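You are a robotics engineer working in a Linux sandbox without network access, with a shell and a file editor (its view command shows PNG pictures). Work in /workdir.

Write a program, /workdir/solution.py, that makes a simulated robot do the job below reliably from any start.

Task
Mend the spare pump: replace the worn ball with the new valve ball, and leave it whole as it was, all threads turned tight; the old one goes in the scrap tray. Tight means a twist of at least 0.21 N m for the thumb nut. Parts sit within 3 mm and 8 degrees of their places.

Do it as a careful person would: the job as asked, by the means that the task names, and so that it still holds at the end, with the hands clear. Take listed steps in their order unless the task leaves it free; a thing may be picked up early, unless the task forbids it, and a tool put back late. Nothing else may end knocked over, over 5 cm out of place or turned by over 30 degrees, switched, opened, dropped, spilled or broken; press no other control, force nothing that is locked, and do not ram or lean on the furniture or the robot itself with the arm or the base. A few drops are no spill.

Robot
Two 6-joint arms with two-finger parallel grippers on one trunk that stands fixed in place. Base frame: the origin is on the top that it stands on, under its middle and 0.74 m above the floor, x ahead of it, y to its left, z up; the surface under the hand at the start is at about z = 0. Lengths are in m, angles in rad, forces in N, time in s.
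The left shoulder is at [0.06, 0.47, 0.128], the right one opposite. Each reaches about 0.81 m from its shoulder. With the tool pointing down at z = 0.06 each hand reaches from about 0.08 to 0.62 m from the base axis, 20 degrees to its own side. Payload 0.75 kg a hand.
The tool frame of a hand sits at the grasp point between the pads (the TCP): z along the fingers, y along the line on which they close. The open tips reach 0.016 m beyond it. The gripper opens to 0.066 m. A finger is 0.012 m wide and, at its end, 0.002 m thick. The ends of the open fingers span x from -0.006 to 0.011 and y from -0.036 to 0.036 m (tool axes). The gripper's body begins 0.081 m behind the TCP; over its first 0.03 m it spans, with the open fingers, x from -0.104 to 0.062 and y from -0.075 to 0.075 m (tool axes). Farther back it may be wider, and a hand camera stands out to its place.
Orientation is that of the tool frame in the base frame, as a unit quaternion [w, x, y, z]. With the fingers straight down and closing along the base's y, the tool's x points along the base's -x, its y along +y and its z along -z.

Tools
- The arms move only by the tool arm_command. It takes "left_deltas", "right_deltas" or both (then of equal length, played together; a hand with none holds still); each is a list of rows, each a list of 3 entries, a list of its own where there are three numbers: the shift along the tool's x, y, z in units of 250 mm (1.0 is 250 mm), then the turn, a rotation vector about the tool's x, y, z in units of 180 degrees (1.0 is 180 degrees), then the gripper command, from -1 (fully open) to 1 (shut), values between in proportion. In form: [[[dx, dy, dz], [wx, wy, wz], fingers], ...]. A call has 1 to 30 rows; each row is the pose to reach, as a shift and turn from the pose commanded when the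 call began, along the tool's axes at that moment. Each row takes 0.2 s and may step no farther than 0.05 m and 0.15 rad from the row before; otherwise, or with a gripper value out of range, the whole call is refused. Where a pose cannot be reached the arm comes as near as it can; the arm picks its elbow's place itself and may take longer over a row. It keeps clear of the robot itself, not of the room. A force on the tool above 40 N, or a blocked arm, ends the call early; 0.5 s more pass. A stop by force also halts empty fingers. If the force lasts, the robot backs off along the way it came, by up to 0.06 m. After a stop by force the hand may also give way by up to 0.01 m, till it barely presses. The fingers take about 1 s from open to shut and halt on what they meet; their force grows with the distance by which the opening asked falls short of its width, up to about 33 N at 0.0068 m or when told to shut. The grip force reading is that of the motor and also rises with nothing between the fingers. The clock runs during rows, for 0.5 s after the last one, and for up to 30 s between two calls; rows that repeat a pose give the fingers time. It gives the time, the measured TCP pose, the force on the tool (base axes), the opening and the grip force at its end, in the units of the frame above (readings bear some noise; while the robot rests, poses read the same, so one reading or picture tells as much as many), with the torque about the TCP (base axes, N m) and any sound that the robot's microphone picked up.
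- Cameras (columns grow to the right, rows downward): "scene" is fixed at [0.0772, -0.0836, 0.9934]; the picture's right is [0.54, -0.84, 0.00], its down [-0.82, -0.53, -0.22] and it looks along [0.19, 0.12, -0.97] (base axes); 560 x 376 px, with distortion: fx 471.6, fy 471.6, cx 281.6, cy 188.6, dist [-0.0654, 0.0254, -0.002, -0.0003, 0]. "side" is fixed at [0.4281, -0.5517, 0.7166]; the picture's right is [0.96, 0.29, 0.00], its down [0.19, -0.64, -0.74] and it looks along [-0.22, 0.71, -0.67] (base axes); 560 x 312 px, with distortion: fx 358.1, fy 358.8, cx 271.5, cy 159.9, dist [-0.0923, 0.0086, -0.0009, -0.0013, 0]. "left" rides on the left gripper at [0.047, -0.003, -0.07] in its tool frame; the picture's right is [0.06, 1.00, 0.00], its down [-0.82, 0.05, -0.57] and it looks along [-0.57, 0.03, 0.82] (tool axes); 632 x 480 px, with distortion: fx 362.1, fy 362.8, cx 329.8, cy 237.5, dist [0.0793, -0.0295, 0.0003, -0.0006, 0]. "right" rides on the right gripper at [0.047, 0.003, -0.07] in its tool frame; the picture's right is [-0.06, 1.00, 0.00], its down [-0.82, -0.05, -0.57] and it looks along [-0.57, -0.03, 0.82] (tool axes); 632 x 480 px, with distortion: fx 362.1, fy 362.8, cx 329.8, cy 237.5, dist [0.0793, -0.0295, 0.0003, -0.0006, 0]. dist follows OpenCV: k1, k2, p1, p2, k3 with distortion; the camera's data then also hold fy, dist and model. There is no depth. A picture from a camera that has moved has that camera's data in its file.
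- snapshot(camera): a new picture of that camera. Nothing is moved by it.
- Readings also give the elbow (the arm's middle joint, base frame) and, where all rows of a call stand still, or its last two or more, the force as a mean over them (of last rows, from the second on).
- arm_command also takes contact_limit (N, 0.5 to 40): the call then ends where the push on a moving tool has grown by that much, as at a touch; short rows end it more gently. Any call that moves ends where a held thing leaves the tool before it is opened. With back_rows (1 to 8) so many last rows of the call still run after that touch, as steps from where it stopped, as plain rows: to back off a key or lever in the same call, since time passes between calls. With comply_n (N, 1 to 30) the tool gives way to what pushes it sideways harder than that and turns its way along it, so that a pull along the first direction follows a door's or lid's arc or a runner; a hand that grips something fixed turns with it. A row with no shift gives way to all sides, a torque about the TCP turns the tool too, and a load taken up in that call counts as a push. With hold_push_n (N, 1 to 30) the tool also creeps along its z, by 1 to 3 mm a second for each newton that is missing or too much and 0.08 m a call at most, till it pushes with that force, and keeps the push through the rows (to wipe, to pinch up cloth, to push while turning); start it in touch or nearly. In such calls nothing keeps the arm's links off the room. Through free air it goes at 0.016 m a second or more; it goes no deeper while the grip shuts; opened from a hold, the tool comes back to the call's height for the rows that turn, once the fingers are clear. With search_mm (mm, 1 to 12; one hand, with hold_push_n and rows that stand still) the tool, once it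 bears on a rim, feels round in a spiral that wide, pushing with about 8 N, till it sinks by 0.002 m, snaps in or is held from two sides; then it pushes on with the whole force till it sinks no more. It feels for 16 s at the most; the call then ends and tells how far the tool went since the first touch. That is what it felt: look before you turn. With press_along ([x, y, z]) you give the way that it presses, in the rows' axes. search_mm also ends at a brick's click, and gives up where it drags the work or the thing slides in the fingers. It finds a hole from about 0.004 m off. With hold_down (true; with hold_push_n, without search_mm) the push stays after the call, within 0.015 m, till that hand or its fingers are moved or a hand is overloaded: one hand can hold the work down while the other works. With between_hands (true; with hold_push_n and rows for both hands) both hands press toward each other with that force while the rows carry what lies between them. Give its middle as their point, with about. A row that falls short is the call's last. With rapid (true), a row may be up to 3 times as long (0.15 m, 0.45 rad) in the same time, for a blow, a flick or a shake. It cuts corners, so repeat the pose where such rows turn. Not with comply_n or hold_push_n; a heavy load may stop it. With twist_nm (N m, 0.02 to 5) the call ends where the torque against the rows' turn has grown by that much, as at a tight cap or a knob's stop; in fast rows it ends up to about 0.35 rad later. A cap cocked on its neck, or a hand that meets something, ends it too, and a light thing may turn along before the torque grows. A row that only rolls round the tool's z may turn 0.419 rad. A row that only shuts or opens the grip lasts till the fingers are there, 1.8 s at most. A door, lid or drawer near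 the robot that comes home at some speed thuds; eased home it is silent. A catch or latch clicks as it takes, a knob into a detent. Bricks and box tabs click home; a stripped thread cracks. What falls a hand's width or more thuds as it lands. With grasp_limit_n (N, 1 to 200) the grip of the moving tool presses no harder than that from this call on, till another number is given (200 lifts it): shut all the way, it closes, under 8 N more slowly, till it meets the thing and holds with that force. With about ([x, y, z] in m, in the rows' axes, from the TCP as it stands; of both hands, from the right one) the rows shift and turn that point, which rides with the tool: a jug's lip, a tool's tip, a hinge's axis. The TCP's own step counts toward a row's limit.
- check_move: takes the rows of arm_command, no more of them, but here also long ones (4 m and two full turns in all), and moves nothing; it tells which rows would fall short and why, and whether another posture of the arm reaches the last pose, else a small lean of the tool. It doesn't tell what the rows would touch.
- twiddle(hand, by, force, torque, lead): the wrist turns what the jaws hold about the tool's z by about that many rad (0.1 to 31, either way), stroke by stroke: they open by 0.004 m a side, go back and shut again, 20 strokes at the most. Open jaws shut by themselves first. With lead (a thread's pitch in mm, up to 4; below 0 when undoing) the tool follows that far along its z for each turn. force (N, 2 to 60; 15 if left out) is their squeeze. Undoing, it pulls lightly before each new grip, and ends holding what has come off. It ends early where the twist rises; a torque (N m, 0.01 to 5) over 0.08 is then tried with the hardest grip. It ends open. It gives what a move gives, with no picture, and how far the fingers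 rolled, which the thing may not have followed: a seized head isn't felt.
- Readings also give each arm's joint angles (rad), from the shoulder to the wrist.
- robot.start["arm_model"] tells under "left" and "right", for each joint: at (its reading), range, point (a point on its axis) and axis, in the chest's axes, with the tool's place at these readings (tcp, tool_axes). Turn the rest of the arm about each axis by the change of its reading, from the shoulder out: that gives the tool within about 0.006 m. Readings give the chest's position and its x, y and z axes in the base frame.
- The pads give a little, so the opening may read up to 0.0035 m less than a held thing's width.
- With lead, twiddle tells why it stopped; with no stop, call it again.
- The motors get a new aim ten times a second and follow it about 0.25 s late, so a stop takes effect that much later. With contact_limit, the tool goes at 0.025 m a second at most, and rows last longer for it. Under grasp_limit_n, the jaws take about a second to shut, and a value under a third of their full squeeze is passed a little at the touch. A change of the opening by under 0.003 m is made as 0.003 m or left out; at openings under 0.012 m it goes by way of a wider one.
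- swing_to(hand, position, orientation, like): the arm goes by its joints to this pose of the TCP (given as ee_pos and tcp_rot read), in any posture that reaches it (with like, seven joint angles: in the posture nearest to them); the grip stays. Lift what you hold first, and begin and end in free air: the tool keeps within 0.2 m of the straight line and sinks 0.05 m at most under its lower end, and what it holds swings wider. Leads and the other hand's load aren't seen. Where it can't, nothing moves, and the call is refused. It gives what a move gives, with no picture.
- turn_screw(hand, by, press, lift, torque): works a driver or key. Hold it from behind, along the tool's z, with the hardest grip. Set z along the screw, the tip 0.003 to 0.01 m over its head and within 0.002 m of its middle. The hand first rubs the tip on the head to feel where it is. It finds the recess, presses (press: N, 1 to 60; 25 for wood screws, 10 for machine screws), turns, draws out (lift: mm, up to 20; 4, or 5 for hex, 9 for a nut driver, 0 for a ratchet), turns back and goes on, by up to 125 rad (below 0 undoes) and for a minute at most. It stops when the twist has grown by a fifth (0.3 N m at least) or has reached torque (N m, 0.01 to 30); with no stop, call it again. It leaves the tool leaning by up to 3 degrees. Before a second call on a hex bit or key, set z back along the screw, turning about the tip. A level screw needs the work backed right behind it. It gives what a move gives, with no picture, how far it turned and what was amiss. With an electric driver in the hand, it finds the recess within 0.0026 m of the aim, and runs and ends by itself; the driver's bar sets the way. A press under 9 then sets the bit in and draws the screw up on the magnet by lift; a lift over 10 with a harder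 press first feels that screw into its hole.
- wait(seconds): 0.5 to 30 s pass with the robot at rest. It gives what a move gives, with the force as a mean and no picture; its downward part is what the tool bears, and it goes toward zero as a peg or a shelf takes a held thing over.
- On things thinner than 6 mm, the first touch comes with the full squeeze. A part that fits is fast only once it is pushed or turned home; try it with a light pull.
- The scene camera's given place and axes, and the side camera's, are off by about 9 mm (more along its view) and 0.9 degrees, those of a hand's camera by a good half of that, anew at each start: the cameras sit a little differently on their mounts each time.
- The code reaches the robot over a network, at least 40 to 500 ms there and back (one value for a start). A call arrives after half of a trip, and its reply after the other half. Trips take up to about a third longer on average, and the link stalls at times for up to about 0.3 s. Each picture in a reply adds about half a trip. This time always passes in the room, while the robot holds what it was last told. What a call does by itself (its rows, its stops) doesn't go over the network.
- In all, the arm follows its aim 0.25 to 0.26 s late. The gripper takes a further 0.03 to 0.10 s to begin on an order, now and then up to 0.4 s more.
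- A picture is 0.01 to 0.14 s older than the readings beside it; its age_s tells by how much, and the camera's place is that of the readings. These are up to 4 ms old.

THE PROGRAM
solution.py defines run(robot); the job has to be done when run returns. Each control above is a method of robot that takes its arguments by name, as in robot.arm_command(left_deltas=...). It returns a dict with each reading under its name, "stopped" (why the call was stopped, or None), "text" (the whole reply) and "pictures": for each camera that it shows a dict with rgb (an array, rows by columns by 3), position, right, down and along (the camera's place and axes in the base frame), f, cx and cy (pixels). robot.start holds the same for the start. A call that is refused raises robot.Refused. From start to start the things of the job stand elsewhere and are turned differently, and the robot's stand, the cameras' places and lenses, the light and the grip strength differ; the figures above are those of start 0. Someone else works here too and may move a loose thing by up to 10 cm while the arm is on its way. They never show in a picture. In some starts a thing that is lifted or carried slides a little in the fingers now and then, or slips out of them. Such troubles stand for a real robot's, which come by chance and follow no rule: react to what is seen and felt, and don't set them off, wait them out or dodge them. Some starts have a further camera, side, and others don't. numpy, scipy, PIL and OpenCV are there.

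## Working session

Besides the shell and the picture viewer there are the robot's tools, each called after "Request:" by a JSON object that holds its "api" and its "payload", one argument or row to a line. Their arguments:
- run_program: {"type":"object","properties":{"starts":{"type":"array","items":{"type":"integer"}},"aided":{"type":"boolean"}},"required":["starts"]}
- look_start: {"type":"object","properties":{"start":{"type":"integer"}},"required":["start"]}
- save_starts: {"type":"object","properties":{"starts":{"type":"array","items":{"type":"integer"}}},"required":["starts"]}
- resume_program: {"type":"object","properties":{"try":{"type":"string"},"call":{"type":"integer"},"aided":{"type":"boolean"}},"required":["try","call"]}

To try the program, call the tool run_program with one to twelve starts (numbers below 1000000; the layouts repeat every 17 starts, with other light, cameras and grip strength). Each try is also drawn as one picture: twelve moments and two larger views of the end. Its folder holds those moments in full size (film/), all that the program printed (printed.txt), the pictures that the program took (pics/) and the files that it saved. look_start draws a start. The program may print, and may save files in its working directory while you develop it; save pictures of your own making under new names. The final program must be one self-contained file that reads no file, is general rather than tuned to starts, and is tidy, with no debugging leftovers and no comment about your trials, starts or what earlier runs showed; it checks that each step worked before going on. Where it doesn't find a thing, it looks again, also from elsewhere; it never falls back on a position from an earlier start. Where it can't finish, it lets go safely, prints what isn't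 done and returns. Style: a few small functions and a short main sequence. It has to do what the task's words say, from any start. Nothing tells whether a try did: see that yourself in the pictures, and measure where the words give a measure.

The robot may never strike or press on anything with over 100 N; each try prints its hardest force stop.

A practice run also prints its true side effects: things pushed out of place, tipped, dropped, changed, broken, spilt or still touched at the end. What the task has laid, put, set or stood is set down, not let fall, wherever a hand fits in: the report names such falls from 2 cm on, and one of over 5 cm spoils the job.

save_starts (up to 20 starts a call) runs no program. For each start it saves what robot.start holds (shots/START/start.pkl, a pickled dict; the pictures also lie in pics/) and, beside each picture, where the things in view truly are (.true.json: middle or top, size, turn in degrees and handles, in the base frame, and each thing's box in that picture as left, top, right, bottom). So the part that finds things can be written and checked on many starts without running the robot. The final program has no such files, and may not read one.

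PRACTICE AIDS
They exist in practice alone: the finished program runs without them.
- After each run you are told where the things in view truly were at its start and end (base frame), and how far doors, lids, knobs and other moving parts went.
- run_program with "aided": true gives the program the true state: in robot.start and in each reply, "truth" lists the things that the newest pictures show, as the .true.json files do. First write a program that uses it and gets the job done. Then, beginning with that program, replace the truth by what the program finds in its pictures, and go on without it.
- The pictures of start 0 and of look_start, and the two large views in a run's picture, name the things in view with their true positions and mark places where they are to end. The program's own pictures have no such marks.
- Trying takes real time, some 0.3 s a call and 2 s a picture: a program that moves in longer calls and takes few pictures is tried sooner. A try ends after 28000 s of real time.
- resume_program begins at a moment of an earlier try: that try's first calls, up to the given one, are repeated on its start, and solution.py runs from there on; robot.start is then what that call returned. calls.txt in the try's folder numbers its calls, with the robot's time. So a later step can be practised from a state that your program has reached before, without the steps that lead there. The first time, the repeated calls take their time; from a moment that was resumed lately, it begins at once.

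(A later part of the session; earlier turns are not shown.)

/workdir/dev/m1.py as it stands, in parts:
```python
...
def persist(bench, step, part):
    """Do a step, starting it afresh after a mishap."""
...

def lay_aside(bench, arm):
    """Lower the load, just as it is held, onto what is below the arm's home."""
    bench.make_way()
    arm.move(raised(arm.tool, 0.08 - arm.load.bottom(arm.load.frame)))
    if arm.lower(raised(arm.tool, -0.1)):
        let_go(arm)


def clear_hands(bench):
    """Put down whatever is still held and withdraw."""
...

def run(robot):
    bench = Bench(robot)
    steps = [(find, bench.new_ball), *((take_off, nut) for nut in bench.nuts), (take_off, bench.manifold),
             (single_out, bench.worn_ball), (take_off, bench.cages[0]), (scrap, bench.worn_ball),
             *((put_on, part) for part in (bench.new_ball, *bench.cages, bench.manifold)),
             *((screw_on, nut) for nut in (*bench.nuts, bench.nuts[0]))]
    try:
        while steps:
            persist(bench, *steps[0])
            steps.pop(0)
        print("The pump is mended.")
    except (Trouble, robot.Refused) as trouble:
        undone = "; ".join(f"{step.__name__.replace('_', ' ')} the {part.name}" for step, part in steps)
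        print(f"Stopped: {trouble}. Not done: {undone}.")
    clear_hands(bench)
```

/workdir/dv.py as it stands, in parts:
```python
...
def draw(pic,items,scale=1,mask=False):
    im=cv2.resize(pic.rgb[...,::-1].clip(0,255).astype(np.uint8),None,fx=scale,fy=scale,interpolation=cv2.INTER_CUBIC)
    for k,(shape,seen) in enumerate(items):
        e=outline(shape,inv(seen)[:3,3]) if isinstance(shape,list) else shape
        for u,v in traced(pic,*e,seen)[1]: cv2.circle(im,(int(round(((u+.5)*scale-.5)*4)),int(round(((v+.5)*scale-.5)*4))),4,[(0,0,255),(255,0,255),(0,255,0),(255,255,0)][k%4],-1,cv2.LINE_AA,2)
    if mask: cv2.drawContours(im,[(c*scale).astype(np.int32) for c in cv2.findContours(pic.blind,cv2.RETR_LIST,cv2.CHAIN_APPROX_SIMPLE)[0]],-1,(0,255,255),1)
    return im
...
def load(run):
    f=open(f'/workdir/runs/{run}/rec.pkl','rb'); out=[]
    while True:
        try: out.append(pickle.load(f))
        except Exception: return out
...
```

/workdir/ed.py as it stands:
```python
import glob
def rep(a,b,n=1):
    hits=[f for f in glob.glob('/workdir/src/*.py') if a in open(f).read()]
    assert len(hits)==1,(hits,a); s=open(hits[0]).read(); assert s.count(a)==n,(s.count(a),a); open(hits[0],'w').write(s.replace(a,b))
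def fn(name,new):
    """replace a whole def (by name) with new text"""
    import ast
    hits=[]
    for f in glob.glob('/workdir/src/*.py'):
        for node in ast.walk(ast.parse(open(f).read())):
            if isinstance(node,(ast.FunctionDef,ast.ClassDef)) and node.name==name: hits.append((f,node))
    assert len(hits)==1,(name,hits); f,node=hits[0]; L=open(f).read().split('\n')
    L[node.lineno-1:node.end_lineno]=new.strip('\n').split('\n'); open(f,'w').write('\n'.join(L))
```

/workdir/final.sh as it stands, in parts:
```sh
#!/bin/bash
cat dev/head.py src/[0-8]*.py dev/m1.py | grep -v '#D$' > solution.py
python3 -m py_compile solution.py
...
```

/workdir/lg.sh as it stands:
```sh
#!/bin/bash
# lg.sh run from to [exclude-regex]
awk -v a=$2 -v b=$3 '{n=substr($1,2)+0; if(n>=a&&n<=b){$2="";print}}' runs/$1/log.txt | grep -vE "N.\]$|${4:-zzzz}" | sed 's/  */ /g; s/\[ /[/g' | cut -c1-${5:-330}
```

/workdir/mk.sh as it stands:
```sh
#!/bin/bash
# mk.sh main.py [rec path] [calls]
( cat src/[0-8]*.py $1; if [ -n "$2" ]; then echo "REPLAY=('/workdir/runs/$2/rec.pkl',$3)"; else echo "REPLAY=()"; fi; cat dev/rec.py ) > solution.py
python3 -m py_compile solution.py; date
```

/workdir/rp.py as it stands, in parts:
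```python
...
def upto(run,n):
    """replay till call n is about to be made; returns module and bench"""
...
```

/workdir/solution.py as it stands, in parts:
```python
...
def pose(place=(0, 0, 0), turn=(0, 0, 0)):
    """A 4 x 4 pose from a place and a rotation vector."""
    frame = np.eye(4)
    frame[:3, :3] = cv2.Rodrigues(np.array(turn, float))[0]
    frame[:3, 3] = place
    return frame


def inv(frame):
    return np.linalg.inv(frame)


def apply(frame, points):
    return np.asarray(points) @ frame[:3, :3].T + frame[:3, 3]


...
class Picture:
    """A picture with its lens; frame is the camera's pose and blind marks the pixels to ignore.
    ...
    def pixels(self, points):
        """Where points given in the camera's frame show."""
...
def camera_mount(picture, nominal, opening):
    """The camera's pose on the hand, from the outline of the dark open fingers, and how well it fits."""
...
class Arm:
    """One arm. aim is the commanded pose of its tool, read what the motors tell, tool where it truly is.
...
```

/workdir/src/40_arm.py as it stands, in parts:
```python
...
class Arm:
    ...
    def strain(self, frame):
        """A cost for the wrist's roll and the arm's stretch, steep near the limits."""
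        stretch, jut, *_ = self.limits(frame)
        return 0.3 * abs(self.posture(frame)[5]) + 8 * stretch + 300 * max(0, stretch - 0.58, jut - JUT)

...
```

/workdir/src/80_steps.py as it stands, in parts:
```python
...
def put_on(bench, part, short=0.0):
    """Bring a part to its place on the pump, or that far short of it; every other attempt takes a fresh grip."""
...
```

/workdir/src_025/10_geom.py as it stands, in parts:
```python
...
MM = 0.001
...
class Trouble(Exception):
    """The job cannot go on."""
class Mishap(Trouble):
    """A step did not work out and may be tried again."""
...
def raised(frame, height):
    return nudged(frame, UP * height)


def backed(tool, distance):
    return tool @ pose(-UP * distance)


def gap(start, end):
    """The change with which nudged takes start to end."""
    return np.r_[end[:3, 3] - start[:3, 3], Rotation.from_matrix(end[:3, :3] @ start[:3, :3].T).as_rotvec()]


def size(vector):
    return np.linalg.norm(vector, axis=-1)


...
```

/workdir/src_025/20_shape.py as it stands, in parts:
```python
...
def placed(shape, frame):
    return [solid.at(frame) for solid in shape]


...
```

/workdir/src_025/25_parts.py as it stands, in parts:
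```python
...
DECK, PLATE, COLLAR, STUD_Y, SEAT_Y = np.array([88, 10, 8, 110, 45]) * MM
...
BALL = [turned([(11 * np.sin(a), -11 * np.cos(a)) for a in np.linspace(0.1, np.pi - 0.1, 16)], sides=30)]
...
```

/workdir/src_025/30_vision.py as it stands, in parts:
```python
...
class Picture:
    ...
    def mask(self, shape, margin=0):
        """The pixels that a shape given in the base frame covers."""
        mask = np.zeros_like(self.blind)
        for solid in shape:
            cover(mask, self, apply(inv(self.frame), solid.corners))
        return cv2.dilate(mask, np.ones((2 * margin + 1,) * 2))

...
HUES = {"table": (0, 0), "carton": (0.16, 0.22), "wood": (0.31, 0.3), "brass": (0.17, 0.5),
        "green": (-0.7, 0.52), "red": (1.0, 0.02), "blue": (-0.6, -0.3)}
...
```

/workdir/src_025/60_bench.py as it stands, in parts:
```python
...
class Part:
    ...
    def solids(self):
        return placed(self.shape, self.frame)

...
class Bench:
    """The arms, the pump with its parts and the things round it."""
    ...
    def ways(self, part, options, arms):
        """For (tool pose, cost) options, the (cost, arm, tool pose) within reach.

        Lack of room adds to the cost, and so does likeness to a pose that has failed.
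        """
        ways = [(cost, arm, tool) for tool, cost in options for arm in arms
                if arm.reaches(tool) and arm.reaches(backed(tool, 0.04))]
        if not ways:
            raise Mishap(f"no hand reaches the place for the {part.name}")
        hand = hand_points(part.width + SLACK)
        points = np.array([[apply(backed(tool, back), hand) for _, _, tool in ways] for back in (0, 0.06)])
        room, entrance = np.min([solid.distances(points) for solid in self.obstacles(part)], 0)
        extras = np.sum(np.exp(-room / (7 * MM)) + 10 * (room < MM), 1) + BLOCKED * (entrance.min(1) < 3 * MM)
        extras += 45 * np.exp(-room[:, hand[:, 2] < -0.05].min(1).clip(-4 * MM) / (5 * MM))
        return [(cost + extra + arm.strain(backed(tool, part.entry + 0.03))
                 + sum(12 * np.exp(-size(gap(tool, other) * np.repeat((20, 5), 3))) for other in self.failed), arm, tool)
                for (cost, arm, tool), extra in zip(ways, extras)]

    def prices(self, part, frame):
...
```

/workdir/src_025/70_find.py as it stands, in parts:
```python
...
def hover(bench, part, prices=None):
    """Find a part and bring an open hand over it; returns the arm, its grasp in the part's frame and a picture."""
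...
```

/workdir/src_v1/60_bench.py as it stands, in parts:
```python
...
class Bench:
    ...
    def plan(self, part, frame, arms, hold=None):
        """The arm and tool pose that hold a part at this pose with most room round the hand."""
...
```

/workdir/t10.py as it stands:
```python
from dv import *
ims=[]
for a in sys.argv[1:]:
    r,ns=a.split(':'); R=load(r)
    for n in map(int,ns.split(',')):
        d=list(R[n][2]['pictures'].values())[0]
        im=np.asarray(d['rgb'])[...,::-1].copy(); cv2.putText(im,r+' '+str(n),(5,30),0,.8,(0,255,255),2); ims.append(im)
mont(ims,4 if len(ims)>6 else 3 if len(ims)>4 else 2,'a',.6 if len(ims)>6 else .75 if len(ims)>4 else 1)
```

```bash
cd /workdir && cp -r src src_026 && cp dev/m1.py dev/m1_026.py && python3 - <<'E'
from ed import *
fn('single_out','''
def redness(bench, cage):
    """Look down into a cage: the hue where its ball sits, below zero for green."""
    picture = hover(bench, cage)[2]
    inside = picture.mask(cage.solids()[1:2]) & picture.mask(placed(BALL, raised(cage.frame, 12 * MM)))
    say('redness', np.median(picture.hue[inside > 0], 0))  #D
    return np.median(picture.hue[inside > 0, 0])


def single_out(bench, ball):
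    """Note which of the two cages holds the ball that is not green."""
    left, right = (redness(bench, cage) for cage in reversed(bench.cages))
    if not abs(left - right) > 0.25:
        raise Mishap("the worn ball cannot be told from the sound one")
    if left > right:
        for part in (*bench.cages, ball, bench.new_ball):
            part.place[1, 3] *= -1
    for part in (*bench.cages, ball):
        part.frame, part.fitted, part.lost = bench.pump @ part.place, True, False
''')
rep('''        return [(cost + extra + arm.strain(backed(tool, part.entry + 0.03))
                 + sum(12 * np.exp(-size(gap(tool, other) * np.repeat((20, 5), 3))) for other in self.failed), arm, tool)
                for (cost, arm, tool), extra in zip(ways, extras)]
''','''        for other in self.failed:
            extras += [12 * np.exp(-size(gap(tool, other) * np.repeat((20, 5), 3))) for _, _, tool in ways]
        return [(cost + extra + arm.strain(backed(tool, part.entry + 0.03)), arm, tool)
                for (cost, arm, tool), extra in zip(ways, extras)]
''')
s=open('dev/m1.py').read()
s=s.replace('''def lay_aside(''','''def cage_in(bench, ball):
    """Put the cage over the new ball, and see that the ball is still under it."""
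    cage = bench.cages[0]
    put_on(bench, cage)
    if redness(bench, cage) > HUES[ball.colour][0] / 3:
        persist(bench, take_off, cage)
        persist(bench, put_on, ball)
        raise Mishap(f"the {ball.name} did not show in its cage")


def lay_aside(''')
i=s.index('def run(')
s=s[:i]+'''def plan(bench):
    """The steps, each with its part. The other cage is only checked, and the left nut is tried again at the end."""
    left_nut, right_nut = bench.nuts
    cage, other_cage = bench.cages
    return [(find, bench.new_ball),
            (take_off, left_nut), (take_off, right_nut), (take_off, bench.manifold),
            (single_out, bench.worn_ball), (take_off, cage), (scrap, bench.worn_ball),
            (put_on, bench.new_ball), (cage_in, bench.new_ball), (put_on, other_cage), (put_on, bench.manifold),
            (screw_on, left_nut), (screw_on, right_nut), (screw_on, left_nut)]


def run(robot):
    bench = Bench(robot)
    steps = plan(bench)
    try:
        while steps:
            persist(bench, *steps[0])
            steps.pop(0)
        print("The pump is mended.")
    except (Trouble, robot.Refused) as trouble:
        undone = "; ".join(f"{step.__name__.replace('_', ' ')} the {part.name}" for step, part in steps)
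        print(f"Stopped: {trouble}. Not done: {undone}.")
    clear_hands(bench)
'''
open('dev/m1.py','w').write(s)
E
grep -n "^[A-Z][A-Z_, ]* [+]*= " src/*.py | cut -c1-130
```

```text
src/10_geom.py:9:MM = 0.001
src/10_geom.py:10:UP = np.array([0.0, 0.0, 1.0])
src/25_parts.py:5:DECK, PLATE, COLLAR, STUD_Y, SEAT_Y = np.array([88, 10, 8, 110, 45]) * MM
src/25_parts.py:6:THREAD, PITCH, BALL_RADIUS = np.array([8, 1.25, 11]) * MM
src/25_parts.py:7:TIGHT = 0.21
src/25_parts.py:9:BODY = [block(27, 128, 72, 88), block(51.2, 110, 0, 4), block(37, 36, 8, 66, False), block(30, 88, 8, 68, False)
src/25_parts.py:10:BODY += [turned([(4, 88), (4, 113)], y, sides=16) for y in (110, -110)]
src/25_parts.py:11:BODY += [turned([(17.5, 88), (17.5, 96)], y) for y in (45, -45)]
src/25_parts.py:12:MANIFOLD = [block(27, 128, 0, 10), turned([(15, 50), (15, 68)], sides=6), turned([(6.8, 68), (6.8, 68.06)]),
src/25_parts.py:14:MANIFOLD += [turned([(23.6, 10), (23.6, 43.3), (20, 47.3)], y) for y in (45, -45)]
src/25_parts.py:15:NUT = [turned([(8.5, 0), (8.5, 13)]), turned([(13.85, 13), (13.85, 22.4), (13.15, 24)], sides=72),
src/25_parts.py:17:CAGE = [turned([(17, 26.1), (17, 27.7), (14.4, 30.2)]), turned([(8.85, 30.2), (8.85, 30.26)], sides=24),
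src/25_parts.py:19:BALL = [turned([(11 * np.sin(a), -11 * np.cos(a)) for a in np.linspace(0.1, np.pi - 0.1, 16)], sides=30)]
src/25_parts.py:20:TRAY = [block(45, 60, 0, 4)]
src/25_parts.py:21:TRAY += [block(2, 60, 0, 30).at(pose((x, 0, 0))) for x in (-0.043, 0.043)]
src/25_parts.py:22:TRAY += [block(45, 2, 0, 30).at(pose((0, y, 0))) for y in (-0.058, 0.058)]
src/25_parts.py:23:REST = [block(20, 75, 0, 12)]
src/25_parts.py:24:LEAFLET = [Solid([[(96, 210, 0), (-96, 210, 0), (-96, -210, 0), (96, -210, 0)],
src/25_parts.py:26:WALLS = [block(600, 50, 0, 600, False).at(pose((0, 0.63, 0))), block(50, 900, 0, 600, False).at(pose((0.49, 0, 
src/25_parts.py:27:ROBOT = [turned([(55, 0), (55, 12), (40, 45)], sides=12), turned([(26, 0), (26, 800)], sides=12)]
src/25_parts.py:28:ROBOT += [turned([(105, 0), (105, 30), (70, 180)], y, 12, 60) for y in (470, -470)]
src/30_vision.py:5:BORDER = 35
src/30_vision.py:236:HUES = {"table": (0, 0), "carton": (0.16, 0.22), "wood": (0.31, 0.3), "brass": (0.17, 0.5),
src/30_vision.py:238:TINTS = {"slate": (0.01, -0.09), "white": (0.055, 0.015)}
src/40_arm.py:5:WIDE, WRIST, LINKS, STRETCH, CRUISE = 0.066, 0.2, 0.606, 0.596, 0.225
src/40_arm.py:6:BEND, ROLL, JUT = 2.14, 2.9, 0.022
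src/50_scene.py:5:CELL = 0.005
src/50_scene.py:6:GRID = np.dstack(np.meshgrid(np.arange(-0.06, 0.66, CELL), np.arange(-0.6, 0.6, CELL), 0, indexing="ij"))
src/60_bench.py:5:LEANS = np.radians([0, 12, -12, 24, -24, 36, -36])
src/60_bench.py:6:PAD, SLACK, PINCH = 9 * MM, 14 * MM, 10 * MM
src/60_bench.py:7:DEAR, BLOCKED = 30, 220
```

```bash
cd /workdir && python3 - <<'E'
from ed import *
rep('''DECK, PLATE, COLLAR, STUD_Y, SEAT_Y = np.array([88, 10, 8, 110, 45]) * MM
THREAD, PITCH, BALL_RADIUS = np.array([8, 1.25, 11]) * MM
TIGHT = 0.21
''','''DECK, PLATE, COLLAR = 88 * MM, 10 * MM, 8 * MM  # heights of the pump's body, the manifold's plate and a seat
STUD_Y, SEAT_Y = 110 * MM, 45 * MM  # from the pump's middle
THREAD, PITCH = 8 * MM, 1.25 * MM  # a nut's whole travel, and its travel for each turn
BALL_RADIUS = 11 * MM
TIGHT = 0.21  # N m
''')
rep('''WIDE, WRIST, LINKS, STRETCH, CRUISE = 0.066, 0.2, 0.606, 0.596, 0.225
BEND, ROLL, JUT = 2.14, 2.9, 0.022
''','''WIDE = 0.066  # the gripper's full opening
WRIST, LINKS = 0.2, 0.606  # from the TCP to the wrist; upper arm and forearm together
STRETCH, JUT = 0.596, 0.022  # limits: from shoulder to wrist; the elbow out to the side
BEND, ROLL = 2.14, 2.9  # limits of the wrist's angles
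CRUISE = 0.225  # the height at which a hand travels
''')
rep('''PAD, SLACK, PINCH = 9 * MM, 14 * MM, 10 * MM
DEAR, BLOCKED = 30, 220
''','''PAD = 9 * MM  # how far beyond the TCP a part is gripped
SLACK, PINCH = 14 * MM, 10 * MM  # the opening asked for, over and under a part's width
DEAR, BLOCKED = 30, 220  # the costs of a poor and of an impossible choice
''')
rep('''BORDER = 35
''','''BORDER = 35  # pixels of padding round an edge map
''')
E
cat > dev/inj.py <<'E'

INJ = dict(mode=int(np.random.default_rng().integers(0, 4)), red=0, n={})
_redness, _line_up, _park, _insert = redness, line_up, park, insert
def redness(bench, cage):
    r = _redness(bench, cage); INJ['red'] += 1
    return 0.0 if INJ['red'] == 3 and INJ['mode'] < 2 else r
def insert(bench, arm, short):
    name = arm.load.name; INJ['n'][name] = INJ['n'].get(name, 0) + 1
    if name == ('left nut', 'manifold', 'manifold', 'cage')[INJ['mode']] and INJ['n'][name] > 2:
        INJ['stop'] = True; print('mode', INJ['mode']); raise Trouble('injected stop')
    if INJ['n'][name] <= 2:
        _line_up(bench, arm); raise Mishap('injected')
    return _insert(bench, arm, short)
def park(bench, arm, helpers=()):
    if 'stop' in INJ: raise Mishap('injected')
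    return _park(bench, arm, helpers)
E
sed -i 's/^S.red_round=.*/S.red_round=lambda *a: True; S.redness=lambda *a: -.6/' mock.py
./mk.sh dev/m1.py; OMP_NUM_THREADS=1 timeout 500 python3 mock.py 017_start132; cat dev/m1.py dev/inj.py > dev/m3.py; ./mk.sh dev/m3.py
```

```text
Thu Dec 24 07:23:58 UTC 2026
017_start132 The pump is mended.
wall 34 cpu 33 07:24:33
new ball right 14.6 [31. 18. 35.];
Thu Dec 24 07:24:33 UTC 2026
```

Request:
{"api": "run_program", "payload": {
  "starts": [104,105,106,110,111,112],
  "aided": true
}}

```text
start 104: the program ran to its end; ended at 573 s after 435 calls; force stops 0; side effects: none; picture: runs/027_start104/film.png
truly, at the start (base frame, m): valve ball middle [0.379, 0.056, 0.011], turned -167.0 degrees; manifold middle [0.285, -0.04, 0.122], turned -90.0 degrees; thumb nut middle [0.285, 0.07, 0.11], turned -90.0 degrees; thumb nut middle [0.285, -0.15, 0.11], turned -90.0 degrees; pump scrap top [0.321, 0.213, 0.004], turned 69.0 degrees; scrap tray middle [0.321, 0.213, 0.015], turned 69.0 degrees; ball rest middle [0.365, -0.29, 0.006], turned -90.0 degrees; leaflet middle [0.55, -0.064, 0.133], turned -97.0 degrees
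truly, at the end (base frame, m): valve ball middle [0.285, 0.005, 0.108], turned -90.0 degrees; ball cage middle [0.285, 0.005, 0.111], turned -90.0 degrees; valve seat middle [0.284, -0.086, 0.092], turned -89.0 degrees; valve ball middle [0.284, -0.086, 0.108], turned -47.0 degrees; ball cage middle [0.278, -0.429, 0.015], turned -119.0 degrees; manifold middle [0.147, -0.176, 0.034], turned -89.0 degrees; thumb nut middle [0.167, 0.204, 0.012], turned -111.0 degrees; thumb nut middle [0.253, -0.286, 0.012], turned -166.0 degrees; worn ball middle [0.313, 0.215, 0.015], turned 109.0 degrees; pump scrap top [0.322, 0.212, 0.004], turned 69.0 degrees; ball rest middle [0.365, -0.29, 0.006], turned -90.0 degrees; scrap tray middle [0.322, 0.212, 0.015], turned 69.0 degrees; sealed lacquer tin middle [0.655, 0.49, 0.039], turned -45.0 degrees; sealed spares carton middle [0.645, -0.405, 0.015], turned -94.0 degrees
Mishap: injected.
Mishap: injected.
Mishap: injected.
Mishap: injected.
mode 3
Stopped: injected stop. Not done: cage in the new ball; put on the other cage; put on the manifold; screw on the left nut; screw on the right nut; screw on the left nut.
wall 795 cpu 45 07:38:51

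start 105: the program ran to its end; ended at 738 s after 569 calls; force stops 0; side effects: none; picture: runs/027_start105/film.png
truly, at the start (base frame, m): valve ball middle [0.195, -0.158, 0.011], turned -2.0 degrees; manifold middle [0.285, -0.04, 0.122], turned -90.0 degrees; thumb nut middle [0.285, 0.07, 0.11], turned -90.0 degrees; thumb nut middle [0.285, -0.15, 0.11], turned -90.0 degrees; pump scrap top [0.32, 0.238, 0.004], turned -71.0 degrees; scrap tray middle [0.32, 0.238, 0.015], turned -71.0 degrees; ball rest middle [0.365, -0.29, 0.006], turned -90.0 degrees; leaflet middle [0.603, -0.008, 0.133], turned -85.0 degrees
truly, at the end (base frame, m): valve seat middle [0.285, 0.005, 0.092], turned -90.0 degrees; valve ball middle [0.285, 0.005, 0.108], turned -90.0 degrees; ball cage middle [0.285, 0.005, 0.111], turned -90.0 degrees; valve seat middle [0.284, -0.085, 0.092], turned -89.0 degrees; valve ball middle [0.284, -0.085, 0.108], turned -18.0 degrees; ball cage middle [0.285, -0.086, 0.111], turned -92.0 degrees; manifold middle [0.28, -0.421, 0.034], turned -90.0 degrees; thumb nut middle [0.177, 0.205, 0.012], turned -97.0 degrees; thumb nut middle [0.263, -0.263, 0.012], turned -163.0 degrees; worn ball middle [0.323, 0.24, 0.015], turned -122.0 degrees; pump scrap top [0.322, 0.237, 0.004], turned -71.0 degrees; ball rest middle [0.365, -0.29, 0.006], turned -90.0 degrees; scrap tray middle [0.322, 0.237, 0.015], turned -71.0 degrees; sealed spares carton middle [0.645, -0.405, 0.015], turned -94.0 degrees; sealed lacquer tin middle [0.655, 0.49, 0.039], turned -45.0 degrees; sealed spares carton middle [0.645, 0.325, 0.015], turned -84.0 degrees
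Mishap: the fingers did not get hold of the worn ball.
Mishap: injected.
Mishap: injected.
Mishap: injected.
Mishap: injected.
Mishap: injected.
Mishap: injected.
mode 2
Stopped: injected stop. Not done: put on the manifold; screw on the left nut; screw on the right nut; screw on the left nut.
wall 1001 cpu 61 07:42:17

start 106: the program ran to its end; ended at 1013 s after 721 calls; force stops 0; side effects: none; picture: runs/027_start106/film.png
truly, at the start (base frame, m): valve ball middle [0.393, 0.041, 0.011], turned 95.0 degrees; manifold middle [0.235, 0.01, 0.122], turned -90.0 degrees; thumb nut middle [0.235, 0.12, 0.11], turned -90.0 degrees; thumb nut middle [0.235, -0.1, 0.11], turned -90.0 degrees; pump scrap top [0.293, 0.223, 0.004], turned -62.0 degrees; scrap tray middle [0.293, 0.223, 0.015], turned -62.0 degrees; ball rest middle [0.315, -0.24, 0.006], turned -90.0 degrees; leaflet middle [0.536, 0.063, 0.133], turned -90.0 degrees
truly, at the end (base frame, m): valve ball middle [0.236, -0.036, 0.108], turned 61.0 degrees; manifold middle [0.236, 0.01, 0.122], turned -90.0 degrees; thumb nut middle [0.281, 0.413, 0.012], turned -134.0 degrees; thumb nut middle [0.204, -0.231, 0.012], turned -162.0 degrees; worn ball middle [0.294, 0.23, 0.015], turned 15.0 degrees; pump scrap top [0.293, 0.223, 0.004], turned -62.0 degrees; ball rest middle [0.315, -0.24, 0.006], turned -90.0 degrees; scrap tray middle [0.293, 0.223, 0.015], turned -62.0 degrees; sealed spares carton middle [0.595, 0.375, 0.015], turned -84.0 degrees; sealed spares carton middle [0.595, -0.355, 0.015], turned -94.0 degrees; sealed lacquer tin middle [0.605, 0.54, 0.039], turned -45.0 degrees; painted swatch middle [0.615, -0.51, 0.009], turned -120.0 degrees
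Mishap: injected.
Mishap: injected.
Mishap: injected.
Mishap: injected.
Mishap: the new ball did not show in its cage.
Mishap: injected.
Mishap: injected.
Mishap: injected.
Mishap: injected.
mode 0
Stopped: injected stop. Not done: screw on the left nut; screw on the right nut; screw on the left nut.
wall 1358 cpu 76 07:48:13

start 110: the program ran to its end; ended at 697 s after 521 calls; force stops 0; side effects: none; picture: runs/027_start110/film.png
truly, at the start (base frame, m): valve ball middle [0.36, 0.009, 0.011], turned -64.0 degrees; manifold middle [0.235, 0.01, 0.122], turned -90.0 degrees; thumb nut middle [0.235, 0.12, 0.11], turned -90.0 degrees; thumb nut middle [0.235, -0.1, 0.11], turned -90.0 degrees; pump scrap top [0.271, 0.222, 0.004], turned 19.0 degrees; scrap tray middle [0.271, 0.222, 0.015], turned 19.0 degrees; ball rest middle [0.315, -0.24, 0.006], turned -90.0 degrees; leaflet middle [0.541, -0.01, 0.133], turned -79.0 degrees
truly, at the end (base frame, m): valve seat middle [0.235, 0.055, 0.092], turned -90.0 degrees; valve ball middle [0.235, 0.055, 0.108], turned -90.0 degrees; ball cage middle [0.235, 0.055, 0.111], turned -90.0 degrees; valve seat middle [0.235, -0.035, 0.092], turned -90.0 degrees; valve ball middle [0.235, -0.035, 0.108], turned -19.0 degrees; ball cage middle [0.235, -0.035, 0.111], turned -62.0 degrees; manifold middle [0.289, -0.425, 0.04], turned -88.0 degrees; thumb nut middle [0.096, 0.215, 0.012], turned -136.0 degrees; thumb nut middle [0.211, -0.224, 0.012], turned -173.0 degrees; worn ball middle [0.27, 0.222, 0.015], turned -53.0 degrees; pump scrap top [0.271, 0.222, 0.004], turned 19.0 degrees; ball rest middle [0.315, -0.239, 0.006], turned -90.0 degrees; scrap tray middle [0.271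, 0.222, 0.015], turned 19.0 degrees; sealed spares carton middle [0.595, -0.355, 0.015], turned -94.0 degrees; sealed spares carton middle [0.595, 0.375, 0.015], turned -84.0 degrees; sealed lacquer tin middle [0.605, 0.54, 0.039], turned -45.0 degrees
Mishap: injected.
Mishap: injected.
Mishap: injected.
Mishap: injected.
Mishap: injected.
Mishap: injected.
mode 2
Stopped: injected stop. Not done: put on the manifold; screw on the left nut; screw on the right nut; screw on the left nut.
wall 959 cpu 54 07:41:35

start 111: the program ran to its end; ended at 1145 s after 787 calls; force stops 0; side effects: none; picture: runs/027_start111/film.png
truly, at the start (base frame, m): valve ball middle [0.326, -0.143, 0.011], turned -38.0 degrees; manifold middle [0.185, 0.06, 0.122], turned -90.0 degrees; thumb nut middle [0.185, 0.17, 0.11], turned -90.0 degrees; thumb nut middle [0.185, -0.05, 0.11], turned -90.0 degrees; pump scrap top [0.325, 0.073, 0.004], turned -65.0 degrees; scrap tray middle [0.325, 0.073, 0.015], turned -65.0 degrees; ball rest middle [0.265, -0.19, 0.006], turned -90.0 degrees; leaflet middle [0.515, 0.089, 0.133], turned -89.0 degrees
truly, at the end (base frame, m): valve ball middle [0.185, 0.015, 0.108], turned 79.0 degrees; manifold middle [0.185, 0.061, 0.122], turned -91.0 degrees; thumb nut middle [0.285, 0.426, 0.012], turned -89.0 degrees; thumb nut middle [0.007, -0.208, 0.012], turned -62.0 degrees; worn ball middle [0.326, 0.079, 0.015], turned -5.0 degrees; pump scrap top [0.326, 0.071, 0.004], turned -65.0 degrees; ball rest middle [0.265, -0.19, 0.006], turned -90.0 degrees; sealed spares carton middle [0.545, 0.425, 0.015], turned -84.0 degrees; sealed spares carton middle [0.545, -0.305, 0.015], turned -94.0 degrees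; painted swatch middle [0.565, -0.46, 0.009], turned -120.0 degrees; sealed lacquer tin middle [0.555, 0.59, 0.039], turned -45.0 degrees; scrap tray middle [0.326, 0.071, 0.015], turned -65.0 degrees; sealed lacquer tin middle [0.555, -0.69, 0.039], turned -113.0 degrees; leaflet middle [0.515, 0.089, 0.133], turned -89.0 degrees
Mishap: injected.
Mishap: injected.
Mishap: injected.
Mishap: injected.
Mishap: the new ball did not show in its cage.
Mishap: injected.
Mishap: injected.
Mishap: the left hand's camera does not make out the pump.
Mishap: the left hand's camera does not make out the pump.
Mishap: injected.
Mishap: injected.
mode 0
Stopped: injected stop. Not done: screw on the left nut; screw on the right nut; screw on the left nut.
wall 1435 cpu 82 07:49:54

start 112: the program ran to its end; ended at 677 s after 429 calls; force stops 0; side effects: none; picture: runs/027_start112/film.png
truly, at the start (base frame, m): valve ball middle [0.447, -0.164, 0.011], turned 161.0 degrees; manifold middle [0.285, -0.04, 0.122], turned -90.0 degrees; thumb nut middle [0.285, 0.07, 0.11], turned -90.0 degrees; thumb nut middle [0.285, -0.15, 0.11], turned -90.0 degrees; pump scrap top [0.392, 0.197, 0.004], turned -147.0 degrees; scrap tray middle [0.392, 0.197, 0.015], turned -147.0 degrees; ball rest middle [0.365, -0.29, 0.006], turned -90.0 degrees; leaflet middle [0.6, -0.042, 0.133], turned -87.0 degrees
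truly, at the end (base frame, m): valve ball middle [0.285, 0.005, 0.108], turned -90.0 degrees; ball cage middle [0.285, 0.005, 0.111], turned -90.0 degrees; valve seat middle [0.284, -0.085, 0.092], turned -89.0 degrees; valve ball middle [0.284, -0.085, 0.108], turned 75.0 degrees; ball cage middle [0.278, -0.42, 0.015], turned -180.0 degrees; manifold middle [0.142, -0.172, 0.034], turned -91.0 degrees; thumb nut middle [0.233, 0.205, 0.012], turned -44.0 degrees; thumb nut middle [0.253, -0.281, 0.012], turned -170.0 degrees; worn ball middle [0.395, 0.196, 0.015], turned 49.0 degrees; pump scrap top [0.393, 0.196, 0.004], turned -147.0 degrees; ball rest middle [0.365, -0.29, 0.006], turned -90.0 degrees; scrap tray middle [0.393, 0.196, 0.015], turned -147.0 degrees; sealed spares carton middle [0.645, -0.405, 0.015], turned -94.0 degrees; sealed lacquer tin middle [0.655, 0.49, 0.039], turned -45.0 degrees
Mishap: injected.
Mishap: injected.
Mishap: injected.
Mishap: injected.
mode 3
Stopped: injected stop. Not done: cage in the new ball; put on the other cage; put on the manifold; screw on the left nut; screw on the right nut; screw on the left nut.
wall 848 cpu 48 07:40:06
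```

```bash
cd /workdir && n=$(grep "did not get hold" runs/027_start105/log.txt | head -1 | cut -d' ' -f1 | tr -d '#'); ./lg.sh 027_start105 $((n-7)) $((n+8)) "fit|err" 150; echo; n=$(grep "not make out" runs/027_start111/log.txt | head -1 | cut -d' ' -f1 | tr -d '#'); ./lg.sh 027_start111 $((n-20)) $((n+32)) "settle|lower" 150; echo; tail -8 runs/027_start110/log.txt | cut -c1-150
```

```text
#231 settle 1.2,0.2,-2.1 -0.1,-0.1,-0.0 l z119.7 lag -2,-0,-4 f -0,-1,2 tq 0.07 w 36.3
#232 settle 0.7,-0.6,2.1 -0.3,-0.0,-0.0 l z115.5 lag -2,1,-6 f 0,-2,1 tq 0.05 w 36.3
#233 settle 0.1,-0.8,2.0 -0.4,-0.1,-0.0 l z115.6 lag -2,1,-8 f -2,6,-2 tq -0.01 w 36.3
#234 settle -0.1,-0.9,2.2 -0.4,-0.1,-0.0 l z115.4 lag -2,2,-10 f -1,4,-1 tq 0.02 w 36.3
#235 settle -0.7,-0.9,2.2 -0.3,-0.0,-0.2 l z115.4 lag -1,3,-11 f -1,7,-1 tq 0.0 w 36.3
#236 settle -1.3,0.8,-2.0 0.1,0.2,-0.3 l z119.6 lag -0,2,-9 f -2,8,-1 tq -0.1 w 36.3
#238 grip l z113.5 lag -0,2,-13 f 0,3,-0 tq -0.03 w 24.8
#238 MISHAP the fingers did not get hold of the worn ball
#242 plan worn ball left 11.9 [-21. 12. 127.]
#244 spot worn ball [-0.4 -45.5 106.6] tilt [-0. -0.] yaw 0.0 true [-1. -45. 108.] 0
#246 spot worn ball [-0.5 -45.6 107. ] tilt [-0. -0.] yaw 0.0 true [-1. -45. 108.] 0
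#246 settle -5.4,-7.5,1.1 -1.5,-0.4,-1.0 l z134.4 lag 2,3,-14 f 2,-4,0 tq -0.02 w 37.0

#581 fit 7 0.85
#581 spot manifold [-204.8 151. -1.7] tilt [-0.3 0.1] yaw -0.8 true [-199. 148. 34.] 0
#583 fit 7 0.83
#583 spot manifold [-204.6 150.9 -2.1] tilt [-0.1 0.2] yaw -0.6 true [-199. 148. 34.] 0
#594 fit 7 0.91
#594 spot manifold [-202.8 150.5 -2.5] tilt [-0.8 0.4] yaw 0.2 true [-199. 148. 34.] 0
#595 grip l z63.6 lag 1,4,-7 f 0,1,0 tq 0.06 w 29.2
#596 fit 7 0.89
#596 hold 0.3,-1.0,-0.2 0.0,0.0,0.0 [-0.0153 -0.0186 -0.9997 0.0023 0.001 0.0658]
#596 plan manifold left 6.3 [1. 1. -107.]
#596 DROP detour 0.0022835236381777597
#600 fit 7 0.94
#600 hold -0.4,-0.6,4.2 0.7,-0.3,-1.6 [-0.0098 -0.0064 -0.9999 0.0019 0.0004 0.07 ]
#600 fit 19 0.0
#600 fit 19 0.0
#600 MISHAP the left hand's camera does not make out the pump
#603 fit 7 0.92
#603 hold -0.1,-0.0,-0.1 0.0,0.0,-0.0 [-0.0098 -0.0059 -0.9999 0.0018 0.0004 0.0699]
#603 plan manifold left 15.9 [0. 1. -108.]
#607 fit 7 0.93
#607 hold -0.1,-0.0,0.1 -0.0,-0.0,-0.0 [-0.0091 -0.0061 -0.9999 0.0017 0.0004 0.07 ]
#607 fit 19 0.0
#607 fit 19 0.0
#607 MISHAP the left hand's camera does not make out the pump
#609 free manifold [('left', array([0.33 , 0.315]), 0, np.float64(0.005))]
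#609 plan manifold left 3.9 [0. 1. -153.]
#612 fit 7 0.94
#612 hold -0.1,-0.1,-0.1 0.0,-0.1,-0.0 [-0.0079 -0.0055 -1. 0.0016 0.0004 0.07 ]
#622 open l z66.3 lag -0,0,-1 f 0,-0,1 tq -0.01 w 43.2
#624 fit 7 0.88
#624 spot manifold [154.1 253.6 -4.6] tilt [-0.1 0. ] yaw -0.9 true [150. 260. 34.] 0
#627 plan manifold left 3.2 [-0. -0. 29.]
#629 fit 7 0.84
#629 spot manifold [153.5 254.1 -2.4] tilt [0.7 -0. ] yaw -1.0 true [150. 260. 34.] 0
#631 fit 7 0.83
#631 spot manifold [154.3 254.6 -2.9] tilt [0.5 -0.1] yaw -0.7 true [150. 260. 34.] 0

#511 685.9 lower 0.2,-0.1,-38.3 0.0,-0.1,0.1 r z86.4 lag -0,-0,0 f 1,0,-0 tq 0.01 w 29.3
#512 686.7 lower -0.6,-0.3,-35.2 0.0,0.0,0.1 r z83.3 lag 0,0,0 f -1,0,-0 tq -0.01 w 29.3
#513 687.6 lower 0.4,-0.1,-32.5 -0.0,-0.2,-0.2 r z80.6 lag 0,0,0 f -0,1,0 tq 0.02 w 29.3
#514 688.5 lower 0.6,-0.1,-29.4 -0.0,0.1,-0.2 r z77.5 lag -1,0,0 f 0,-0,0 tq 0.02 w 29.3
#515 689.3 lower -1.0,0.5,-28.0 -0.1,0.3,-0.6 r z76.1 lag 0,-1,2 f -1,-2,6 tq 0.11 w 29.3
#516 690.4 lower -0.9,1.6,-24.8 0.2,0.2,-0.1 r z72.9 lag 1,-2,2 f -0,-3,6 tq 0.14 w 29.4
#517 691.3 lower -1.0,1.9,-22.5 0.2,0.5,0.1 r z70.6 lag 1,-3,2 f -2,-4,14 tq 0.1 w 29.5
#519 694.1 open r z70.9 lag 1,-3,0 f 0,0,-1 tq -0.01 w 43.4
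```

```bash
cd /workdir && n=$(grep "err left" runs/027_start111/log.txt | cut -d' ' -f1 | tr -d '#' | awk '$1>635' | head -2 | tr '\n' ',' | sed 's/,$//'); echo $n; python3 t10.py 027_start111:600,607,$n; for r in runs/026* runs/017* runs/027*; do grep -B1 -A2 -E "hold .* 0\.0[67][0-9]* *\]" $r/log.txt | awk -v r=$r '$3=="hold"{h=$0; n=$1; sub(/.*\[/,"",h); sub(/ *\]/,"",h); split(h,a," ")} $3=="fit"&&$1==n&&$4>=18{printf "%s(%.3f,%.4f,%.3f) ",$5,a[1],a[4],a[6]} END{print substr(r,15)}'; done | cut -c1-200
```

```text
641,647
0.84(0.000,0.0001,0.066) 0.77(-0.000,0.0001,0.066) 0.84(-0.000,0.0001,0.066) 200
0.84(0.008,-0.0005,0.065) 0.74(0.007,-0.0005,0.065) 0.75(0.007,-0.0005,0.065) 201
0.86(0.011,-0.0002,0.066) 0.7(0.012,-0.0002,0.066) 0.7(0.012,-0.0002,0.066) 0.68(0.012,-0.0002,0.066) 0.68(0.012,-0.0002,0.066) 202
0.88(-0.012,0.0010,0.067) 0.98(-0.011,0.0010,0.067) 0.96(-0.011,0.0010,0.067) 203
0.87(0.013,-0.0012,0.073) 0.99(0.013,-0.0012,0.073) 1.0(0.013,-0.0012,0.073) 204
0.92(0.006,-0.0011,0.067) 0.95(0.006,-0.0011,0.067) 0.97(0.006,-0.0011,0.067) 205
0.82(-0.030,0.0021,0.066) 0.97(-0.030,0.0021,0.066) 0.97(-0.030,0.0022,0.066) 206
0.82(0.010,-0.0014,0.066) 0.97(0.009,-0.0013,0.066) 0.99(0.009,-0.0013,0.066) 207
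0.86(0.016,-0.0021,0.064) 0.69(0.016,-0.0021,0.064) 0.69(0.016,-0.0021,0.064) 0.74(0.016,-0.0021,0.064) 0.83(0.011,-0.0022,0.067) 0.99(0.012,-0.0022,0.067) 1.0(0.011,-0.0021,0.067) 208
0.84(0.011,-0.0018,0.066) 0.97(0.010,-0.0018,0.066) 0.97(0.010,-0.0018,0.066) 209
0.7(0.012,-0.0015,0.067) 0.7(0.012,-0.0015,0.067) 0.63(0.011,-0.0015,0.067) 0.63(0.011,-0.0015,0.067) 0.65(0.011,-0.0015,0.067) 0.65(0.011,-0.0015,0.067) 210
0.86(-0.004,0.0003,0.066) 1.0(-0.004,0.0003,0.066) 1.0(-0.004,0.0003,0.066) 211
0.93(-0.033,0.0026,0.066) 0.9(-0.033,0.0026,0.066) 0.61(-0.033,0.0026,0.066) 1.0(-0.033,0.0026,0.066) 132
0.86(0.003,0.0004,0.065) 0.82(0.002,0.0005,0.065) 0.96(0.002,0.0005,0.065) 133
0.77(0.006,-0.0020,0.065) 0.92(0.006,-0.0019,0.065) 0.97(0.006,-0.0019,0.065) 134
0.89(0.001,0.0009,0.068) 0.68(0.001,0.0009,0.068) 0.69(0.001,0.0009,0.068) 0.72(0.001,0.0009,0.068) 135
0.86(0.001,-0.0006,0.064) 0.91(0.001,-0.0006,0.064) 0.91(0.001,-0.0006,0.064) 136
0.84(-0.036,0.0017,0.066) 0.99(-0.036,0.0017,0.066) 0.98(-0.036,0.0017,0.066) 137
0.83(-0.031,0.0014,0.066) 0.97(-0.031,0.0014,0.066) 0.62(-0.031,0.0014,0.066) 0.62(-0.031,0.0014,0.066) 138
0.83(0.213,-0.0125,0.065) 0.95(0.212,-0.0125,0.065) 0.96(0.213,-0.0125,0.065) 139
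0.77(-0.024,0.0003,0.066) 1.0(-0.025,0.0003,0.066) 0.97(-0.025,0.0003,0.066) 140
0.86(0.000,-0.0000,0.066) 0.97(0.000,0.0000,0.066) 0.65(0.000,0.0000,0.066) 0.66(0.000,0.0000,0.066) 141
0.8(-0.046,0.0031,0.067) 0.99(-0.046,0.0031,0.067) 1.0(-0.047,0.0031,0.067) 142
0.88(0.011,-0.0005,0.066) 0.99(0.011,-0.0005,0.066) 1.0(0.010,-0.0005,0.066) 145
104
0.83(-0.000,0.0001,0.066) 0.93(-0.001,0.0001,0.066) 0.95(-0.001,0.0001,0.065) 0.83(-0.001,0.0000,0.065) 0.84(-0.002,0.0000,0.065) 0.94(-0.001,0.0000,0.065) 105
0.87(-0.009,0.0012,0.066) 0.97(-0.008,0.0012,0.066) 0.96(-0.008,0.0012,0.066) 0.87(-0.009,0.0011,0.066) 0.98(-0.009,0.0011,0.066) 0.97(-0.009,0.0011,0.066) 0.86(0.001,0.0007,0.070) 0.98(0.002,0.0007,0
0.91(0.008,-0.0015,0.066) 0.86(0.008,-0.0014,0.066) 0.74(0.008,-0.0014,0.066) 0.88(0.008,-0.0016,0.066) 0.82(0.007,-0.0016,0.066) 0.85(0.007,-0.0016,0.066) 110
1.0(0.017,-0.0013,0.067) 1.0(0.016,-0.0013,0.067) 1.0(0.016,-0.0013,0.067) 1.0(0.016,-0.0014,0.067) 0.95(0.016,-0.0014,0.067) 1.0(0.016,-0.0014,0.067) 0.0(-0.010,0.0019,0.070) 0.0(-0.010,0.0019,0.070)
112
```

View /workdir/view/a.jpg

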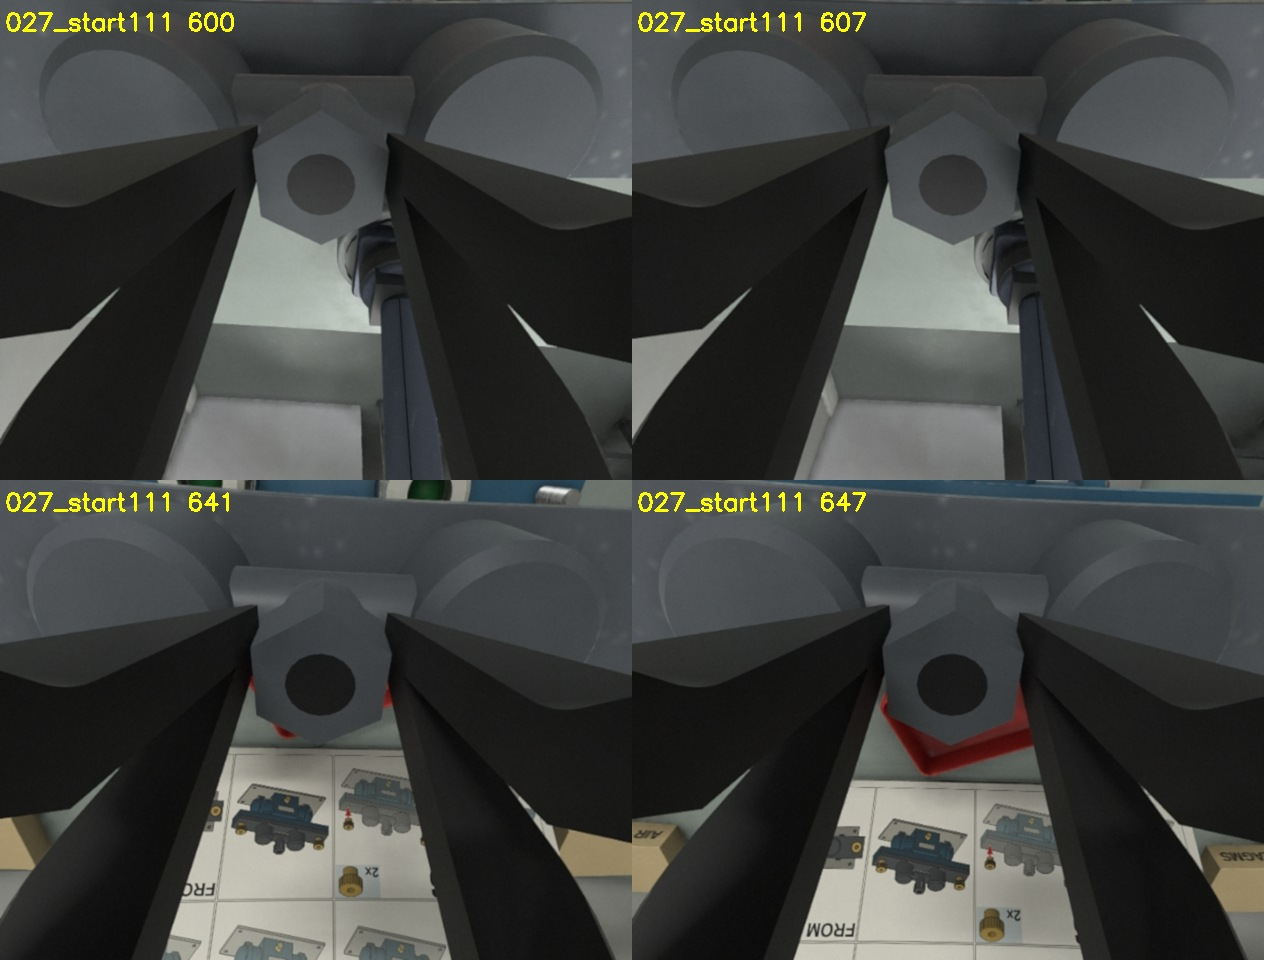

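```bash
cd /workdir && cat > t42.py <<'E'
import sys,pickle,glob,numpy as np,importlib.util
spec=importlib.util.spec_from_file_location('S','solution.py'); S=importlib.util.module_from_spec(spec); spec.loader.exec_module(S)
S.say=S.DEBUG=lambda *a: None
out=[]
for f in sorted(glob.glob('shots/*/start.pkl'))+['runs/027_start111/rec.pkl']+glob.glob('runs/026*/rec.pkl'):
    R=type('R',(),dict(start=pickle.load(open(f,'rb'))))
    for side in('left','right'):
        a=S.Arm(R,side); p=S.Picture(R.start['pictures'][side]); m,s=S.camera_mount(p,a.mount,a.width)
        if s<.65: continue
        r=[]
        for lean,slide in((0,0),(0,.005),(.1,0),(.21,0)):
            hold=S.pose((0,0,.009+slide),(0,-lean,0))@S.pose((0,0,.057))
            r.append(p.pixels(S.apply(S.inv(m)@hold,np.array([[.027,0,0.]])))[0,1])
        out.append((*r,p.lens[0,0],p.lens[1,2],f.split('/')[1]+side[0]))
out.sort(); print(len(out))
for o in out[:12]+out[12::15]: print(np.round(o[:6]),o[6])
print([np.round(o[:6]) for o in out if '111' in o[6]])
E
OMP_NUM_THREADS=1 python3 t42.py
```

```text
140
[  8.   7.  30.  53. 362. 238.] 027_start111l
[ 10.   9.  32.  56. 362. 238.] 3l
[ 11.  10.  34.  57. 362. 238.] 5r
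[ 19.  17.  41.  64. 362. 238.] 026_start204r
[ 19.  18.  41.  63. 362. 238.] 17l
[ 26.  24.  47.  69. 362. 238.] 13l
[ 27.  25.  49.  71. 362. 238.] 26r
[ 27.  26.  47.  67. 362. 238.] 026_start207l
[ 28.  26.  49.  70. 362. 238.] 12r
[ 28.  26.  49.  71. 362. 238.] 026_start201r
[ 28.  26.  47.  68. 362. 238.] 38r
[ 28.  27.  49.  70. 362. 238.] 28l
[ 28.  27.  48.  70. 362. 238.] 6l
[ 38.  36.  58.  80. 362. 238.] 026_start206l
[ 45.  43.  62.  81. 362. 238.] 25l
[ 48.  46.  67.  86. 362. 238.] 48r
[ 52.  49.  69.  87. 362. 238.] 41l
[ 56.  54.  74.  92. 362. 238.] 11l
[ 61.  58.  78.  96. 362. 238.] 55r
[ 65.  62.  83. 101. 362. 238.] 026_start204l
[ 75.  72.  92. 109. 362. 238.] 6r
[array([  8.,   7.,  30.,  53., 362., 238.]), array([ 43.,  41.,  62.,  82., 362., 238.])]
```

```bash
cd /workdir && cat > t43.py <<'E'
import sys,pickle,numpy as np,rp
from rp import *
run,a,b=sys.argv[1],int(sys.argv[2]),int(sys.argv[3])
prep=rp.prepare; fits=[]
def p2(r):
    S=prep(r); S.DEBUG=lambda p,sh,f,s,i: fits.append((S.REC.n,p,sh,f,s)); return S
rp.prepare=p2
S,B=upto(run,b+1)
F={f[0]:f for f in fits if f[0]>=a and len(f[2])>15}
ims=[]
for n,p,sh,f,s in list(F.values())[::2]:
    im=draw(p,[(sh,f)],2,True)[:190].copy(); cv2.putText(im,f'{run} {n} {s:.2f}',(5,180),0,.8,(0,255,255),2); ims.append(im)
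cv2.imwrite(f'view/s_{run}.png',np.vstack(ims))
E
(OMP_NUM_THREADS=1 python3 t43.py 026_start208 342 355 & OMP_NUM_THREADS=1 python3 t43.py 026_start210 335 350; wait; OMP_NUM_THREADS=1 python3 t43.py 026_start211 338 356); python3 -c "
import cv2,glob,numpy as np
cv2.imwrite('view/a.jpg',np.vstack([cv2.imread(f) for f in sorted(glob.glob('view/s_026*.png'))]))"
```

```text
(no output)
```

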